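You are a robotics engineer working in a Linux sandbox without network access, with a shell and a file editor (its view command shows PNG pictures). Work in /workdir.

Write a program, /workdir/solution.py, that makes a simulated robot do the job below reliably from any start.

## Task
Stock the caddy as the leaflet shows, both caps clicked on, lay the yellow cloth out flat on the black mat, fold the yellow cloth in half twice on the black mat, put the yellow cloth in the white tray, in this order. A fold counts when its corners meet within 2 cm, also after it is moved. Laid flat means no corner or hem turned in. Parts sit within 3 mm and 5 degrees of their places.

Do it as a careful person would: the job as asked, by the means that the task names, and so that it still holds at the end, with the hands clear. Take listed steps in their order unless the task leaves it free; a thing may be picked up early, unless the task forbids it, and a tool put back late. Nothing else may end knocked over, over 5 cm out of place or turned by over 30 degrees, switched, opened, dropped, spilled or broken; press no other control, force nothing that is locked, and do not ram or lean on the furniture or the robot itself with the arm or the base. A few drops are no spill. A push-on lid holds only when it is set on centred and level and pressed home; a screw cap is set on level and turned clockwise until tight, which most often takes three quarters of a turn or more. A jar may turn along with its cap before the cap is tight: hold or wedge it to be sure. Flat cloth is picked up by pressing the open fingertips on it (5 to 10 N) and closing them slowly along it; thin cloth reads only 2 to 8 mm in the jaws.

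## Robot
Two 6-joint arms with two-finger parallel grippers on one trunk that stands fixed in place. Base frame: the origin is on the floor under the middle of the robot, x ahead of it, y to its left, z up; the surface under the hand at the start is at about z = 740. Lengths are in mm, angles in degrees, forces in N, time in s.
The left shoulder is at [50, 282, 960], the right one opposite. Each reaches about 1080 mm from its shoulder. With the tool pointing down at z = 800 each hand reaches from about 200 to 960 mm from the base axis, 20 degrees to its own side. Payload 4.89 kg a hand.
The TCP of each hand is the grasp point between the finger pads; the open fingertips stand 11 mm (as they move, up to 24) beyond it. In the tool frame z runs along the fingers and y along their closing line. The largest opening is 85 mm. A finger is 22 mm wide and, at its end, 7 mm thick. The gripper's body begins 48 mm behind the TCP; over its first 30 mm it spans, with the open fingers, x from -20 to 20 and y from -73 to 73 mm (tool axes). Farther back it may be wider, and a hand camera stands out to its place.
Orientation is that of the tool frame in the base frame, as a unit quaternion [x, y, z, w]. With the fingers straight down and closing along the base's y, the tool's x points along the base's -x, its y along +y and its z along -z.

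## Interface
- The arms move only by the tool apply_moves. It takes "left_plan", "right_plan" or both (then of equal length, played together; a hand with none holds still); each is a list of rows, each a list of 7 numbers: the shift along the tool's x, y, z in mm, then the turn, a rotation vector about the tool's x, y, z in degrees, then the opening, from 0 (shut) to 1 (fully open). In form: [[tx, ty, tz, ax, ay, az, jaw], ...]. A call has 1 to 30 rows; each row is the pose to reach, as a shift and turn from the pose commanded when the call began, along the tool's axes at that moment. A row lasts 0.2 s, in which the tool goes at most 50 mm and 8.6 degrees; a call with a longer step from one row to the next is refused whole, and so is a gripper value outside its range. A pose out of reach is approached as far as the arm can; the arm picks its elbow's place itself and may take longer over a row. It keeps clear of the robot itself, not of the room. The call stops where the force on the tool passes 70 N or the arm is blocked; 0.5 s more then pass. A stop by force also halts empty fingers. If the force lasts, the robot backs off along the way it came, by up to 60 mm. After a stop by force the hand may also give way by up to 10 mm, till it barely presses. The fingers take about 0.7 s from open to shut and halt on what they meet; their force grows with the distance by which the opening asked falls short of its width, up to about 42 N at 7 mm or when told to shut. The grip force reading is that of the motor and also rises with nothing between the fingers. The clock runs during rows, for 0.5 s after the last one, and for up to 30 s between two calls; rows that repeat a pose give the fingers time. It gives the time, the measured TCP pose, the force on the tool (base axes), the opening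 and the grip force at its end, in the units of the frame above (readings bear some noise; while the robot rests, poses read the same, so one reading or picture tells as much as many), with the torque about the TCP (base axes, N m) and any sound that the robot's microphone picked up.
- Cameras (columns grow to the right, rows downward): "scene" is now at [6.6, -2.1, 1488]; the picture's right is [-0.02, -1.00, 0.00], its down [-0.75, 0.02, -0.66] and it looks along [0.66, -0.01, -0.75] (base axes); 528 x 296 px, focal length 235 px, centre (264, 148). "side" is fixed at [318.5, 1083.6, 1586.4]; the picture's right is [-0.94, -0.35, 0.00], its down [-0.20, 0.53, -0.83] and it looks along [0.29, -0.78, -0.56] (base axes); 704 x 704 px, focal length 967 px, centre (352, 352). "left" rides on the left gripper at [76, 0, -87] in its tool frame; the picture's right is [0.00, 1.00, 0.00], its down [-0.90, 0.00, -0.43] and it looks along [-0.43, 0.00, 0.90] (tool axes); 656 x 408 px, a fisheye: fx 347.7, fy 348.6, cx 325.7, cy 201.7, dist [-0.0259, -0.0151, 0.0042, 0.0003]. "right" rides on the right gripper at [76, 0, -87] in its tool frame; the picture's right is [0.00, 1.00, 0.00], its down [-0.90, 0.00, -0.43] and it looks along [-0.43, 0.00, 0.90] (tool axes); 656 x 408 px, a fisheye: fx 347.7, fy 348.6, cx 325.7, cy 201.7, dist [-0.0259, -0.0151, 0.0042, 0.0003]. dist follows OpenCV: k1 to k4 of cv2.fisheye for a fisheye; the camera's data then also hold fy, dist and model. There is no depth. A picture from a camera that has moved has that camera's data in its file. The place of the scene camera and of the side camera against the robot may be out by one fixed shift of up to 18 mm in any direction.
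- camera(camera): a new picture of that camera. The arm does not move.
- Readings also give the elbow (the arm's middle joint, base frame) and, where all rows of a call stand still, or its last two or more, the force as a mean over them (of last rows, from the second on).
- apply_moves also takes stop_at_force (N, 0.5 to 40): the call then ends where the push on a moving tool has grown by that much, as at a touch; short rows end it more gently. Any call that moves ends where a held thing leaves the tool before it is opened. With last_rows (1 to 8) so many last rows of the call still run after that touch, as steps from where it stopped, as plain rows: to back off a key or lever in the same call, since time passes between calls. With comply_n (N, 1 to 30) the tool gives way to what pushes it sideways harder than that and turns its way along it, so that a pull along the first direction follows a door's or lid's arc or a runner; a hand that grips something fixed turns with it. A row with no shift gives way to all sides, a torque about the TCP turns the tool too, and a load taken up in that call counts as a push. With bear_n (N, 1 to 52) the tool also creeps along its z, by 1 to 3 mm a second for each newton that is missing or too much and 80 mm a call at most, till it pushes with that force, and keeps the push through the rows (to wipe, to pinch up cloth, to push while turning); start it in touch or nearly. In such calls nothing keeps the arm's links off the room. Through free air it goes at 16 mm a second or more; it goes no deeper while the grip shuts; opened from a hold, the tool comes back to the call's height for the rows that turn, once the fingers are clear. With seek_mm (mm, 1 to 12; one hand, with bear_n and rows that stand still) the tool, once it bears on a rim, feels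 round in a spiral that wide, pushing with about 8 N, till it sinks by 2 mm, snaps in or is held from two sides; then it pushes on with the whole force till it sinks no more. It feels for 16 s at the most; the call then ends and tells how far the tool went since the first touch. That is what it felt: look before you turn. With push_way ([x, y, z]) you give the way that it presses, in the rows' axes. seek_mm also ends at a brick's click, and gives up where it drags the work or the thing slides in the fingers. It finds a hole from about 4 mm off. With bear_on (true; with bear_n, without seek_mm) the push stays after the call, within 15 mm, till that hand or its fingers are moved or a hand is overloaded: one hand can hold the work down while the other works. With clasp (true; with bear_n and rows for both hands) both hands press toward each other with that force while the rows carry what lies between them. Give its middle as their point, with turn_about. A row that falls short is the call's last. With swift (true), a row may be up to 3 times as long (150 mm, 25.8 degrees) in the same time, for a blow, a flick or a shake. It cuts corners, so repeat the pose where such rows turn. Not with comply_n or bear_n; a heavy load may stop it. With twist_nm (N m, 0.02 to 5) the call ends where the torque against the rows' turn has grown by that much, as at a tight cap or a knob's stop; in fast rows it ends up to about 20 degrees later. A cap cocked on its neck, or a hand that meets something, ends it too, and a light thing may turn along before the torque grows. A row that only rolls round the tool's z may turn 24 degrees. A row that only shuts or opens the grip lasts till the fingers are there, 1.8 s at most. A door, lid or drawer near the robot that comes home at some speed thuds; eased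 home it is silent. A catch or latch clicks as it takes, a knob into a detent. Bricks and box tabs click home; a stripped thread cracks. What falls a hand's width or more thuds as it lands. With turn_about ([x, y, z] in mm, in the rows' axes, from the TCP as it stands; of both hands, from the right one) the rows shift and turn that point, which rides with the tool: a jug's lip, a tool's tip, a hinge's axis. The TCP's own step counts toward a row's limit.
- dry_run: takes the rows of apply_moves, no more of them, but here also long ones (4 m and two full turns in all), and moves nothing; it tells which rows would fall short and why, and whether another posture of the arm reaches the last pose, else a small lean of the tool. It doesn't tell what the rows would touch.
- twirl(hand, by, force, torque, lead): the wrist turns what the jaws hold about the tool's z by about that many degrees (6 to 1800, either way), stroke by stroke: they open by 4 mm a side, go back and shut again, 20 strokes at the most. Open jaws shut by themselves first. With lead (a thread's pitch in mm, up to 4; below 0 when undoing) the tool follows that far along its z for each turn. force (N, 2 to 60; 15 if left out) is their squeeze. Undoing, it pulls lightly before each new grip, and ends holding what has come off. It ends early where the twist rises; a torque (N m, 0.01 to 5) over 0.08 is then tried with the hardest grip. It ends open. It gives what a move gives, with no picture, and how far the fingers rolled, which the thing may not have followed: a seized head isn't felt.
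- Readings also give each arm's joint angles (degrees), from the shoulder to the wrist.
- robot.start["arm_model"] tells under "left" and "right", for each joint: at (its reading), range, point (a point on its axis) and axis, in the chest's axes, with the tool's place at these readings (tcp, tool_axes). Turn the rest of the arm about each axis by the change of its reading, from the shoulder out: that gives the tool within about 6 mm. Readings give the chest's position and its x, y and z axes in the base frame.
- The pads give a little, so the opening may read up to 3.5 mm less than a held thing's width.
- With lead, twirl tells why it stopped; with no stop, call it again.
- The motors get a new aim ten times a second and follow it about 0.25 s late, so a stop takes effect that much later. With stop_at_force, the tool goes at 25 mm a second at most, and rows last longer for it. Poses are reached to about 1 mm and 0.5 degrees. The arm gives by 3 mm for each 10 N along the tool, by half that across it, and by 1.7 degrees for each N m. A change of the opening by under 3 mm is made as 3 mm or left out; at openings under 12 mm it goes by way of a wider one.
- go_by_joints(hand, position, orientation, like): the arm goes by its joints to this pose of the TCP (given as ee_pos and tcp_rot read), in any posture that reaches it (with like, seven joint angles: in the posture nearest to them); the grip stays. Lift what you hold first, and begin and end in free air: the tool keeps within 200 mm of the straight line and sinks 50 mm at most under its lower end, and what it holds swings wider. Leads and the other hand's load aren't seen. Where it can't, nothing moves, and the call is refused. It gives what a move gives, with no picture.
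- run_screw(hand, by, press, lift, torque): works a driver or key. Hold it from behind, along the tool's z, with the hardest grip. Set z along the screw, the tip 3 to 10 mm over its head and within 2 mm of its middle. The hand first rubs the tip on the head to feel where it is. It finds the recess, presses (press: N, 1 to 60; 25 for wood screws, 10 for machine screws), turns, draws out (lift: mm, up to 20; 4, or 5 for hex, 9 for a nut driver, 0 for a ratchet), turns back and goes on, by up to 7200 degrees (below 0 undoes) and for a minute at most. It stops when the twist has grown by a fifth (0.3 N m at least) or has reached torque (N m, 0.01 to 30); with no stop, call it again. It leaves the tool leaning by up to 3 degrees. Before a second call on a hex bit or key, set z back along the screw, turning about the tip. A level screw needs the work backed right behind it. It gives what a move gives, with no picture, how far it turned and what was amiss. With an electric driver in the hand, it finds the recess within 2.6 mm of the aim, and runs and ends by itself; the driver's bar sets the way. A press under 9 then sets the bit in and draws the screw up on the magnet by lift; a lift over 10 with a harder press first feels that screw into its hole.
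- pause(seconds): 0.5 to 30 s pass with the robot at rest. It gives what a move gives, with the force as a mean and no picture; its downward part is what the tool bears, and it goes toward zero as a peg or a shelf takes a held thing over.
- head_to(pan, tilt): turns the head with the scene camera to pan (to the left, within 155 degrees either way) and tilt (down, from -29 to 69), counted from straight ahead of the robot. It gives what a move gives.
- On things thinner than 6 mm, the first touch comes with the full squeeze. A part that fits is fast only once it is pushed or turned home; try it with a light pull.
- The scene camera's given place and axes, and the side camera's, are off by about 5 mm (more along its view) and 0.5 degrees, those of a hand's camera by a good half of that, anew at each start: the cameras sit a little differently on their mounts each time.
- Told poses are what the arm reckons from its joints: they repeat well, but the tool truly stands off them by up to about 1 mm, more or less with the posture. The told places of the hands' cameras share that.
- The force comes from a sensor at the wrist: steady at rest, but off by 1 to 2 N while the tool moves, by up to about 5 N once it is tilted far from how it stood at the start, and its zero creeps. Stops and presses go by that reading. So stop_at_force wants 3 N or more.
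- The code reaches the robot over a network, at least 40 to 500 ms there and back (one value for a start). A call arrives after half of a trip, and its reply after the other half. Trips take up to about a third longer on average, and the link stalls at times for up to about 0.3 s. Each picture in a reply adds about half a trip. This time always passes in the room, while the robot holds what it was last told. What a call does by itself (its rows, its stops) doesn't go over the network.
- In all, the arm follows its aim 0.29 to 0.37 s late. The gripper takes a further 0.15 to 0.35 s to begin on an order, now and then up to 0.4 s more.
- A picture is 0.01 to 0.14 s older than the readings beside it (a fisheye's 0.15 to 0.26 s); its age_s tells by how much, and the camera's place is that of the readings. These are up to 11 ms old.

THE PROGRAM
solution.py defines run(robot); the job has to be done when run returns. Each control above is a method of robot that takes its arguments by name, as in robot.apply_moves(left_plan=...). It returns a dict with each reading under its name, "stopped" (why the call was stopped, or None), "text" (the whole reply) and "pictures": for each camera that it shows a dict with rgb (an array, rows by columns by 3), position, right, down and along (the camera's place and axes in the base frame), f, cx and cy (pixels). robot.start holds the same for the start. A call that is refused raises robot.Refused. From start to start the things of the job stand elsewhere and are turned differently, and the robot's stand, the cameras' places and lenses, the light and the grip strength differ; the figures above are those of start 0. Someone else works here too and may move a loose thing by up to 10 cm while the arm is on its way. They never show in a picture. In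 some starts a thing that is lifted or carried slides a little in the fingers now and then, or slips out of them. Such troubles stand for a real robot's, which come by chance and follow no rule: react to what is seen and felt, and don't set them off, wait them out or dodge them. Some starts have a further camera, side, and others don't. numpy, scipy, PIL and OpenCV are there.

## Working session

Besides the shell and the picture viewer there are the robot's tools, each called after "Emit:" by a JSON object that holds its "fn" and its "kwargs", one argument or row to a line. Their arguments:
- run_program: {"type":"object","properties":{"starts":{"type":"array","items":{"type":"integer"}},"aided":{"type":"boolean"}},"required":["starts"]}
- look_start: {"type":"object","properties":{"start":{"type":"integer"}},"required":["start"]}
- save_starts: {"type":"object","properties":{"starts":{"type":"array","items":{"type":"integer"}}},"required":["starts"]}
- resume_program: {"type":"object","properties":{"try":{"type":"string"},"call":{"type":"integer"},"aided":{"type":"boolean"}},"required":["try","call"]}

Start 0 reads:
time_s: 0.0
left_ee_pos: [588.2, 247.4, 1046.5]
left_tcp_rot: [0.0, 1.0, 0.0, 0.001]
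left_force: [0.0, 0.0, 0.0]
left_ft_torque: [0.0, 0.0, 0.0]
left_width: 85.2
left_finger_force: 0.1
left_joint angles: [4.1, 7.9, 0.0, 95.8, 103.8, 90.0, 4.2]
left_elbow: [117.3, 409.1, 1381.0]
right_ee_pos: [661.8, -411.2, 995.6]
right_tcp_rot: [0.0, 1.0, 0.0, 0.0]
right_force: [0.0, 0.0, 0.0]
right_ft_torque: [0.0, 0.0, 0.0]
right_width: 85.2
right_finger_force: 0.1
right_joint angles: [-12.1, 16.0, 0.0, 93.5, 109.5, 90.0, -12.0]
right_elbow: [176.0, -438.0, 1369.1]
chest position: [0.0, -0.0, 959.9]
chest axes: [[1.0, 0.0, 0.0], [0.0, 1.0, 0.0], [0.0, 0.0, 1.0]]
head pan, tilt: [-1.3, 48.5]
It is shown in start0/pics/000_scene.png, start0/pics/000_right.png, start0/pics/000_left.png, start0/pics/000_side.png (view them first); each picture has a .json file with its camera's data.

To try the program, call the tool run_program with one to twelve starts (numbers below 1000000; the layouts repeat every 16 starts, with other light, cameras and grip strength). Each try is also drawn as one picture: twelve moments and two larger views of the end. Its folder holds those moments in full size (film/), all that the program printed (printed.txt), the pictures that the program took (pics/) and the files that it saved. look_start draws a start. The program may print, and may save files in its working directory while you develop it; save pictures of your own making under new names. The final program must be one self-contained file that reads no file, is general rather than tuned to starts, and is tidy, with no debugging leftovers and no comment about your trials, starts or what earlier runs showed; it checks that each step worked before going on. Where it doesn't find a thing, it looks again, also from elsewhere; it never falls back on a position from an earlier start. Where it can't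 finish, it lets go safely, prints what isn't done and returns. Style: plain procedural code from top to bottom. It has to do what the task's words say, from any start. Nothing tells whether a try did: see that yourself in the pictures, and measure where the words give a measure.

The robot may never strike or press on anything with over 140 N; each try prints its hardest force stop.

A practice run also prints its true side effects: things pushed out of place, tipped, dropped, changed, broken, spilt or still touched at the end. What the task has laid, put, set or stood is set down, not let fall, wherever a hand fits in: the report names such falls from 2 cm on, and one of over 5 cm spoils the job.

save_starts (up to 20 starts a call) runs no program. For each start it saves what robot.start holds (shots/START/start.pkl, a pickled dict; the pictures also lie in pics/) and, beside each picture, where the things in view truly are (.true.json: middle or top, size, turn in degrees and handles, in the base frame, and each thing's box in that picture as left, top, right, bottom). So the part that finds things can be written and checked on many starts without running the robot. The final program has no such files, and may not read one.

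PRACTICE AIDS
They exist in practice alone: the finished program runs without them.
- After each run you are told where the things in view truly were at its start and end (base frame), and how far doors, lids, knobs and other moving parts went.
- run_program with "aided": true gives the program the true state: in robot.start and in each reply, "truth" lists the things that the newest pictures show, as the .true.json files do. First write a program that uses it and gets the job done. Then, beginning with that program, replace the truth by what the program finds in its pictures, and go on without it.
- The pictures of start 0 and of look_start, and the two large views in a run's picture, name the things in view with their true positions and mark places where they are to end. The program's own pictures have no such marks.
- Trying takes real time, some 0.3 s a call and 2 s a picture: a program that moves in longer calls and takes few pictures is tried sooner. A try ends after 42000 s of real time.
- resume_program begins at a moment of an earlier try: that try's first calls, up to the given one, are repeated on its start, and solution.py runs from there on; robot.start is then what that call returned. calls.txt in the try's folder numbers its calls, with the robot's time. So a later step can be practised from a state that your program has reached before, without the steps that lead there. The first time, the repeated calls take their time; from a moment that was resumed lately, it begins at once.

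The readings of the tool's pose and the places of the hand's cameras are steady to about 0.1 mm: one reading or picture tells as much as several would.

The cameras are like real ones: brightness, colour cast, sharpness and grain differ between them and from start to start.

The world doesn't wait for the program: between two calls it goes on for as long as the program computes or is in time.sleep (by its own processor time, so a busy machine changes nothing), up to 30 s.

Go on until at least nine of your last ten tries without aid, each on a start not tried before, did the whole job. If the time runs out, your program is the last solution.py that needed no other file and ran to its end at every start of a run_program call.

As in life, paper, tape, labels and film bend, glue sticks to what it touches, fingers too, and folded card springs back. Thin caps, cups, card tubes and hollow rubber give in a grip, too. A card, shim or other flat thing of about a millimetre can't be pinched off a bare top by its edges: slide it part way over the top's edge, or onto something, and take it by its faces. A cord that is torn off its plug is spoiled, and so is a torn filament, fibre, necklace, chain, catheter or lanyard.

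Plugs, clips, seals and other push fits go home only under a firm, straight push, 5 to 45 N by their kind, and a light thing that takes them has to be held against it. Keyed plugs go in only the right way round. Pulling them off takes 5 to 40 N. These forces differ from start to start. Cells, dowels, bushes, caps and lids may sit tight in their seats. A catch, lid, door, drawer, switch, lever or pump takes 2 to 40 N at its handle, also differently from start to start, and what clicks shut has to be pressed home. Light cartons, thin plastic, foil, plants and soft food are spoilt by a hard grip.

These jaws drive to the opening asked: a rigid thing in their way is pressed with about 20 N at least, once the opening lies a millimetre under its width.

```bash
cd /workdir; ls -laR . | head -50; for f in start0/pics/*.json; do echo $f; cat $f; echo; done; nproc; free -g; python3 -V; pip list 2>/dev/null
```

```text
.:
total 16
drwxr-xr-x  4 agent agent 4096 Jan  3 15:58 .
drwxr-xr-x 22 root  root  4096 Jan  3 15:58 ..
drwxr-xr-x  2 agent agent 4096 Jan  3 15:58 pics
drwxr-xr-x  3 agent agent 4096 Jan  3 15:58 start0

./pics:
total 8
drwxr-xr-x 2 agent agent 4096 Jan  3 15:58 .
drwxr-xr-x 4 agent agent 4096 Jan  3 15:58 ..

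./start0:
total 12
drwxr-xr-x 3 agent agent 4096 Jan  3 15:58 .
drwxr-xr-x 4 agent agent 4096 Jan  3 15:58 ..
drwxr-xr-x 2 agent agent 4096 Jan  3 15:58 pics

./start0/pics:
total 1640
drwxr-xr-x 2 agent agent   4096 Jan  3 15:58 .
drwxr-xr-x 3 agent agent   4096 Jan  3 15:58 ..
-rw-r--r-- 1 agent agent    267 Jan  1  1970 000_left.json
-rw-r--r-- 1 agent agent 390145 Jan  1  1970 000_left.png
-rw-r--r-- 1 agent agent    271 Jan  1  1970 000_right.json
-rw-r--r-- 1 agent agent 305241 Jan  1  1970 000_right.png
-rw-r--r-- 1 agent agent    193 Jan  1  1970 000_scene.json
-rw-r--r-- 1 agent agent 233462 Jan  1  1970 000_scene.png
-rw-r--r-- 1 agent agent    198 Jan  1  1970 000_side.json
-rw-r--r-- 1 agent agent 718260 Jan  1  1970 000_side.png
start0/pics/000_left.json
{"position": [511.9, 249.0, 1133.3], "right": [0.0007, 1.0, 0.0003], "down": [0.9026, -0.0008, 0.4305], "along": [0.4305, 0.0, -0.9026], "f": 347.7, "cx": 325.7, "cy": 201.7, "fy": 348.6, "dist": [-0.0259, -0.0151, 0.0042, 0.0003], "model": "fisheye", "age_s": 0.222}
start0/pics/000_right.json
{"position": [586.5, -412.3, 1083.0], "right": [0.0019, 1.0, 0.0012], "down": [0.9028, -0.0022, 0.4301], "along": [0.4301, 0.0003, -0.9028], "f": 347.7, "cx": 325.7, "cy": 201.7, "fy": 348.6, "dist": [-0.0259, -0.0151, 0.0042, 0.0003], "model": "fisheye", "age_s": 0.169}
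start0/pics/000_scene.json
{"position": [6.6, -2.1, 1488.0], "right": [-0.022, -0.9998, 0.0], "down": [-0.7485, 0.0165, -0.6629], "along": [0.6627, -0.0146, -0.7487], "f": 234.8, "cx": 264.0, "cy": 148.0, "age_s": 0.021}
start0/pics/000_side.json
{"position": [318.5, 1083.6, 1586.4], "right": [-0.9373, -0.3484, 0.0], "down": [-0.1957, 0.5264, -0.8274], "along": [0.2883, -0.7756, -0.5616], "f": 967.1, "cx": 352.0, "cy": 352.0, "age_s": 0.062}
2
               total        used        free      shared  buff/cache   available
Mem:               3           0           3           0           0           3
Swap:              0           0           0
Python 3.13.15
```

View /workdir/start0/pics/000_scene.png

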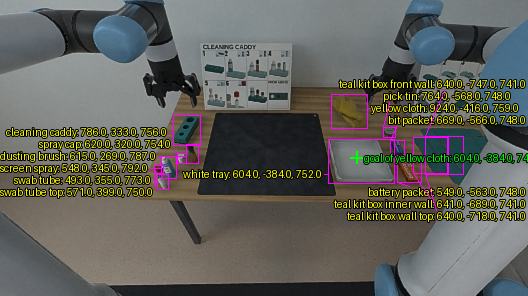

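View /workdir/start0/pics/000_side.png

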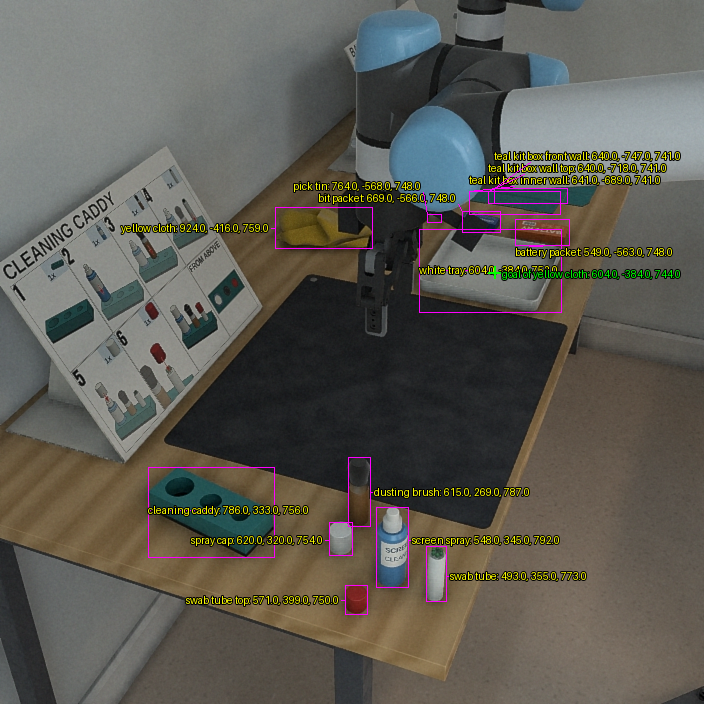

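View /workdir/start0/pics/000_left.png

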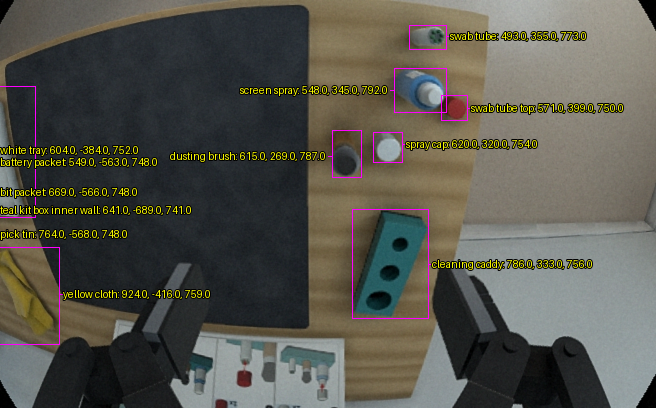

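View /workdir/start0/pics/000_right.png

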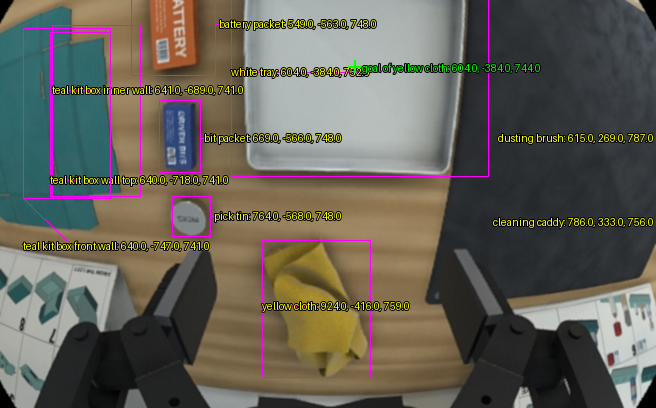

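Emit:
{"fn": "save_starts", "kwargs": {
  "starts": [0,1,2,3,4,5,6,7,8,9,10,11,12,13,14,15]
}}

```text
shots/0: start.pkl, pics/000_scene.true.json, pics/000_right.true.json, pics/000_left.true.json, pics/000_side.true.json
shots/1: start.pkl, pics/000_scene.true.json, pics/000_right.true.json, pics/000_left.true.json, pics/000_side.true.json
shots/2: start.pkl, pics/000_scene.true.json, pics/000_right.true.json, pics/000_left.true.json, pics/000_side.true.json
shots/3: start.pkl, pics/000_scene.true.json, pics/000_right.true.json, pics/000_left.true.json, pics/000_side.true.json
shots/4: start.pkl, pics/000_scene.true.json, pics/000_right.true.json, pics/000_left.true.json, pics/000_side.true.json
shots/5: start.pkl, pics/000_scene.true.json, pics/000_right.true.json, pics/000_left.true.json, pics/000_side.true.json
shots/6: start.pkl, pics/000_scene.true.json, pics/000_right.true.json, pics/000_left.true.json, pics/000_side.true.json
shots/7: start.pkl, pics/000_scene.true.json, pics/000_right.true.json, pics/000_left.true.json, pics/000_side.true.json
shots/8: start.pkl, pics/000_scene.true.json, pics/000_right.true.json, pics/000_left.true.json, pics/000_side.true.json
shots/9: start.pkl, pics/000_scene.true.json, pics/000_right.true.json, pics/000_left.true.json, pics/000_side.true.json
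shots/10: start.pkl, pics/000_scene.true.json, pics/000_right.true.json, pics/000_left.true.json, pics/000_side.true.json
shots/11: start.pkl, pics/000_scene.true.json, pics/000_right.true.json, pics/000_left.true.json, pics/000_side.true.json
shots/12: start.pkl, pics/000_scene.true.json, pics/000_right.true.json, pics/000_left.true.json, pics/000_side.true.json
shots/13: start.pkl, pics/000_scene.true.json, pics/000_right.true.json, pics/000_left.true.json, pics/000_side.true.json
shots/14: start.pkl, pics/000_scene.true.json, pics/000_right.true.json, pics/000_left.true.json, pics/000_side.true.json
shots/15: start.pkl, pics/000_scene.true.json, pics/000_right.true.json, pics/000_left.true.json, pics/000_side.true.json
```

```bash
cd /workdir; ls -R shots | head -40; python3 -c "
import numpy, scipy, cv2, PIL; print(numpy.__version__, scipy.__version__, cv2.__version__, PIL.__version__)"; python3 -c "import mujoco" ; python3 -c "import matplotlib"; which gcc g++ cc
```

```text
shots:
0
1
10
11
12
13
14
15
2
3
4
5
6
7
8
9

shots/0:
pics
start.pkl

shots/0/pics:
000_left.json
000_left.png
000_left.true.json
000_right.json
000_right.png
000_right.true.json
000_scene.json
000_scene.png
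000_scene.true.json
000_side.json
000_side.png
000_side.true.json

shots/1:
pics
start.pkl

2.3.5 1.16.1 4.12.0 12.3.0Traceback (most recent call last):
  File "<string>", line 1, in <module>
    import matplotlib
ModuleNotFoundError: No module named 'matplotlib'
which: no gcc in (/usr/local/sbin:/usr/local/bin:/usr/sbin:/usr/bin:/sbin:/bin)
which: no g++ in (/usr/local/sbin:/usr/local/bin:/usr/sbin:/usr/bin:/sbin:/bin)
which: no cc in (/usr/local/sbin:/usr/local/bin:/usr/sbin:/usr/bin:/sbin:/bin)
```

```bash
cd /workdir; python3 -c "
import pickle, json, numpy as np
s=pickle.load(open('shots/0/start.pkl','rb'))
for k,v in s.items():
    if k=='pictures':
        for c,p in v.items(): print(c,{a:(b if a!='rgb' else b.shape) for a,b in p.items()})
    else: print(k, repr(v))
"; cat shots/0/pics/000_scene.true.json
```

```text
stopped None
text 'time_s: 0.0\nleft_ee_pos: [588.2, 247.4, 1046.5]\nleft_tcp_rot: [0.0, 1.0, 0.0, 0.001]\nleft_force: [0.0, 0.0, 0.0]\nleft_ft_torque: [0.0, 0.0, 0.0]\nleft_width: 85.2\nleft_finger_force: 0.1\nleft_joint angles: [4.1, 7.9, 0.0, 95.8, 103.8, 90.0, 4.2]\nleft_elbow: [117.3, 409.1, 1381.0]\nright_ee_pos: [661.8, -411.2, 995.6]\nright_tcp_rot: [0.0, 1.0, 0.0, 0.0]\nright_force: [0.0, 0.0, 0.0]\nright_ft_torque: [0.0, 0.0, 0.0]\nright_width: 85.2\nright_finger_force: 0.1\nright_joint angles: [-12.1, 16.0, 0.0, 93.5, 109.5, 90.0, -12.0]\nright_elbow: [176.0, -438.0, 1369.1]\nchest position: [0.0, -0.0, 959.9]\nchest axes: [[1.0, 0.0, 0.0], [0.0, 1.0, 0.0], [0.0, 0.0, 1.0]]\nhead pan, tilt: [-1.3, 48.5]'
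time_s 0.0
left_ee_pos [588.2, 247.4, 1046.5]
left_tcp_rot [0.0, 1.0, 0.0, 0.001]
left_force [0.0, 0.0, 0.0]
left_ft_torque [0.0, 0.0, 0.0]
left_width 85.2
left_finger_force 0.1
left_joint angles [4.1, 7.9, 0.0, 95.8, 103.8, 90.0, 4.2]
left_elbow [117.3, 409.1, 1381.0]
right_ee_pos [661.8, -411.2, 995.6]
right_tcp_rot [0.0, 1.0, 0.0, 0.0]
right_force [0.0, 0.0, 0.0]
right_ft_torque [0.0, 0.0, 0.0]
right_width 85.2
right_finger_force 0.1
right_joint angles [-12.1, 16.0, 0.0, 93.5, 109.5, 90.0, -12.0]
right_elbow [176.0, -438.0, 1369.1]
chest position [0.0, -0.0, 959.9]
chest axes [[1.0, 0.0, 0.0], [0.0, 1.0, 0.0], [0.0, 0.0, 1.0]]
head pan, tilt [-1.3, 48.5]
scene {'position': array([   6.6,   -2.1, 1488. ]), 'right': array([-0.022 , -0.9998,  0.    ]), 'down': array([-0.7485,  0.0165, -0.6629]), 'along': array([ 0.6627, -0.0146, -0.7487]), 'f': 234.8, 'cx': 264.0, 'cy': 148.0, 'age_s': 0.021, 'rgb': (296, 528, 3)}
right {'position': array([ 586.5, -412.3, 1083. ]), 'right': array([0.0019, 1.    , 0.0012]), 'down': array([ 0.9028, -0.0022,  0.4301]), 'along': array([ 4.301e-01,  3.000e-04, -9.028e-01]), 'f': 347.7, 'cx': 325.7, 'cy': 201.7, 'fy': 348.6, 'dist': array([-0.0259, -0.0151,  0.0042,  0.0003]), 'model': 'fisheye', 'age_s': 0.169, 'rgb': (408, 656, 3)}
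left {'position': array([ 511.9,  249. , 1133.3]), 'right': array([7.e-04, 1.e+00, 3.e-04]), 'down': array([ 9.026e-01, -8.000e-04,  4.305e-01]), 'along': array([ 0.4305,  0.    , -0.9026]), 'f': 347.7, 'cx': 325.7, 'cy': 201.7, 'fy': 348.6, 'dist': array([-0.0259, -0.0151,  0.0042,  0.0003]), 'model': 'fisheye', 'age_s': 0.222, 'rgb': (408, 656, 3)}
side {'position': array([ 318.5, 1083.6, 1586.4]), 'right': array([-0.9373, -0.3484,  0.    ]), 'down': array([-0.1957,  0.5264, -0.8274]), 'along': array([ 0.2883, -0.7756, -0.5616]), 'f': 967.1, 'cx': 352.0, 'cy': 352.0, 'age_s': 0.062, 'rgb': (704, 704, 3)}
arm_model {'left': {'at': [4.13, 7.85, 0.0, 95.84, 103.77, 89.98, 4.17], 'range': [[-170.0, 170.0], [-95.0, 112.0], [0.0, 0.0], [2.0, 164.0], [-66.0, 273.0], [-170.0, 170.0], [-175.0, 175.0]], 'point': [[60.0, 420.0, 0.0], [50.1, 282.4, 0.0], [50.1, 282.4, 0.0], [117.4, 408.8, 421.0], [497.3, 381.4, 328.2], [488.1, 254.7, 328.2], [588.0, 247.5, 228.4]], 'axis': [[0.0, 0.0, -1.0], [0.072, 0.9974, 0.0], [0.0, 0.0, 0.0], [0.072, 0.9974, 0.0], [-0.072, -0.9974, 0.0], [0.9974, -0.072, 0.0014], [-0.0014, 0.0004, 1.0]], 'slides': [False, False, False, False, False, False, False], 'tcp': [588.2, 247.4, 86.3], 'tool_axes': [[-1.0, -0.0006, -0.0014], [-0.0006, 1.0, -0.0004], [0.0014, -0.0004, -1.0]]}, 'right': {'at': [-12.06, 15.96, 0.0, 93.55, 109.54, 89.97, -12.02], 'range': [[-170.0, 170.0], [-95.0, 112.0], [0.0, 0.0], [2.0, 164.0], [-66.0, 273.0], [-170.0, 170.0], [-175.0, 175.0]], 'point': [[60.0, -420.0, 0.0], [88.8, -285.0, 0.0], [88.8, -285.0, 0.0], [175.8, -437.6, 408.6], [537.1, -514.7, 277.7], [563.6, -390.5, 277.7], [661.5, -411.4, 177.8]], 'axis': [[0.0, 0.0, 1.0], [0.2089, 0.9779, 0.0], [0.0, 0.0, 0.0], [0.2089, 0.9779, 0.0], [-0.2089, -0.9779, 0.0], [-0.9779, 0.2089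, -0.0006], [0.0007, 0.0004, -1.0]], 'slides': [False, False, False, False, False, False, False], 'tcp': [661.6, -411.3, 35.7], 'tool_axes': [[-1.0, 0.0006, -0.0007], [0.0006, 1.0, 0.0004], [0.0007, 0.0004, -1.0]]}}
{"time_s": 0.0, "things": [{"name": "cleaning caddy", "centre": [786.0, 333.0, 756.0], "size": [150.0, 56.0, 32.0], "yaw": 168.0, "tilt": 0, "foot_top_z": [740.0, 772.0], "box": [173, 115, 200, 145]}, {"name": "screen spray", "centre": [548.0, 345.0, 792.0], "size": [34.0, 34.0, 103.0], "yaw": -125.0, "tilt": 0, "foot_top_z": [740.0, 843.0], "box": [161, 156, 176, 178]}, {"name": "dusting brush", "centre": [615.0, 269.0, 787.0], "size": [27.0, 27.0, 93.0], "yaw": -102.0, "tilt": 0, "foot_top_z": [740.0, 833.0], "box": [186, 144, 198, 163]}, {"name": "swab tube", "centre": [493.0, 355.0, 773.0], "size": [19.0, 19.0, 66.0], "yaw": 165.0, "tilt": 0, "foot_top_z": [740.0, 806.0], "box": [157, 174, 168, 189]}, {"name": "spray cap", "centre": [620.0, 320.0, 754.0], "size": [27.0, 27.0, 28.0], "yaw": 44.0, "tilt": 0, "foot_top_z": [740.0, 768.0], "box": [177, 153, 186, 163]}, {"name": "swab tube top", "centre": [571.0, 399.0, 750.0], "size": [24.0, 24.0, 21.0], "yaw": -161.0, "tilt": 0, "foot_top_z": [740.0, 761.0], "box": [154, 165, 163, 173]}, {"name": "yellow cloth", "centre": [924.0, -416.0, 759.0], "corners": [[798.0, -417.0, 742.0], [815.0, -485.0, 753.0], [1018.0, -415.0, 766.0], [988.0, -360.0, 751.0]], "top_z": 798.0, "own_corners": [[915.0, -433.0, 741.0], [1016.0, -378.0, 741.0], [949.0, -463.0, 773.0], [812.0, -466.0, 741.0]], "lies_open": 0.23, "box": [331, 94, 367, 128]}, {"name": "black mat", "top": [683.0, -21.0, 742.0], "size": [490.0, 450.0], "yaw": -91.0}, {"name": "white tray", "top": [604.0, -384.0, 744.0], "size": [199.0, 199.0], "yaw": -91.0},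 {"name": "white tray", "centre": [604.0, -384.0, 752.0], "size": [205.0, 205.0, 24.0], "yaw": -91.0, "tilt": 0, "foot_top_z": [740.0, 764.0], "box": [328, 139, 394, 183]}, {"name": "bit packet", "centre": [669.0, -566.0, 748.0], "size": [70.0, 32.0, 16.0], "yaw": -5.0, "tilt": 0, "foot_top_z": [740.0, 756.0], "box": [390, 140, 404, 155]}, {"name": "pick tin", "centre": [764.0, -568.0, 748.0], "size": [44.0, 44.0, 16.0], "yaw": -91.0, "tilt": 0, "foot_top_z": [740.0, 756.0], "box": [383, 127, 395, 137]}, {"name": "battery packet", "centre": [549.0, -563.0, 748.0], "size": [92.0, 48.0, 16.0], "yaw": 2.0, "tilt": 0, "foot_top_z": [740.0, 756.0], "box": [397, 160, 421, 182]}, {"name": "teal kit box inner wall", "centre": [641.0, -689.0, 741.0], "handles": [[641.0, -670.0, 741.0]], "moves": "turns", "axis": [1.0, -0.02, 0.0], "pivot": [640.0, -716.0, 741.0], "now": -0.0, "shut_open": [90.0, 0.0], "box": [413, 137, 447, 173]}, {"name": "teal kit box wall top", "centre": [640.0, -718.0, 741.0], "moves": "turns", "axis": [1.0, -0.02, 0.0], "pivot": [640.0, -721.0, 741.0], "now": -0.0, "shut_open": [90.0, 0.0], "box": [425, 137, 448, 173]}, {"name": "teal kit box front wall", "centre": [640.0, -747.0, 741.0], "moves": "turns", "axis": [1.0, -0.02, 0.0], "pivot": [639.0, -775.0, 741.0], "now": -0.0, "shut_open": [90.0, 0.0], "box": [425, 136, 463, 174]}]}
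```

```bash
cd /workdir; mkdir -p v; python3 -c "
from PIL import Image
W=Image.new('RGB',(528*3,296*6))
for i in range(16):
    W.paste(Image.open(f'shots/{i}/pics/000_scene.png'),((i%3)*528,(i//3)*296))
W.save('v/scenes.png')
im=Image.open('shots/0/pics/000_side.png').crop((0,130,280,480)).resize((1120,1400),Image.LANCZOS); im.save('v/leaf.png')
"
```

```text
(no output)
```

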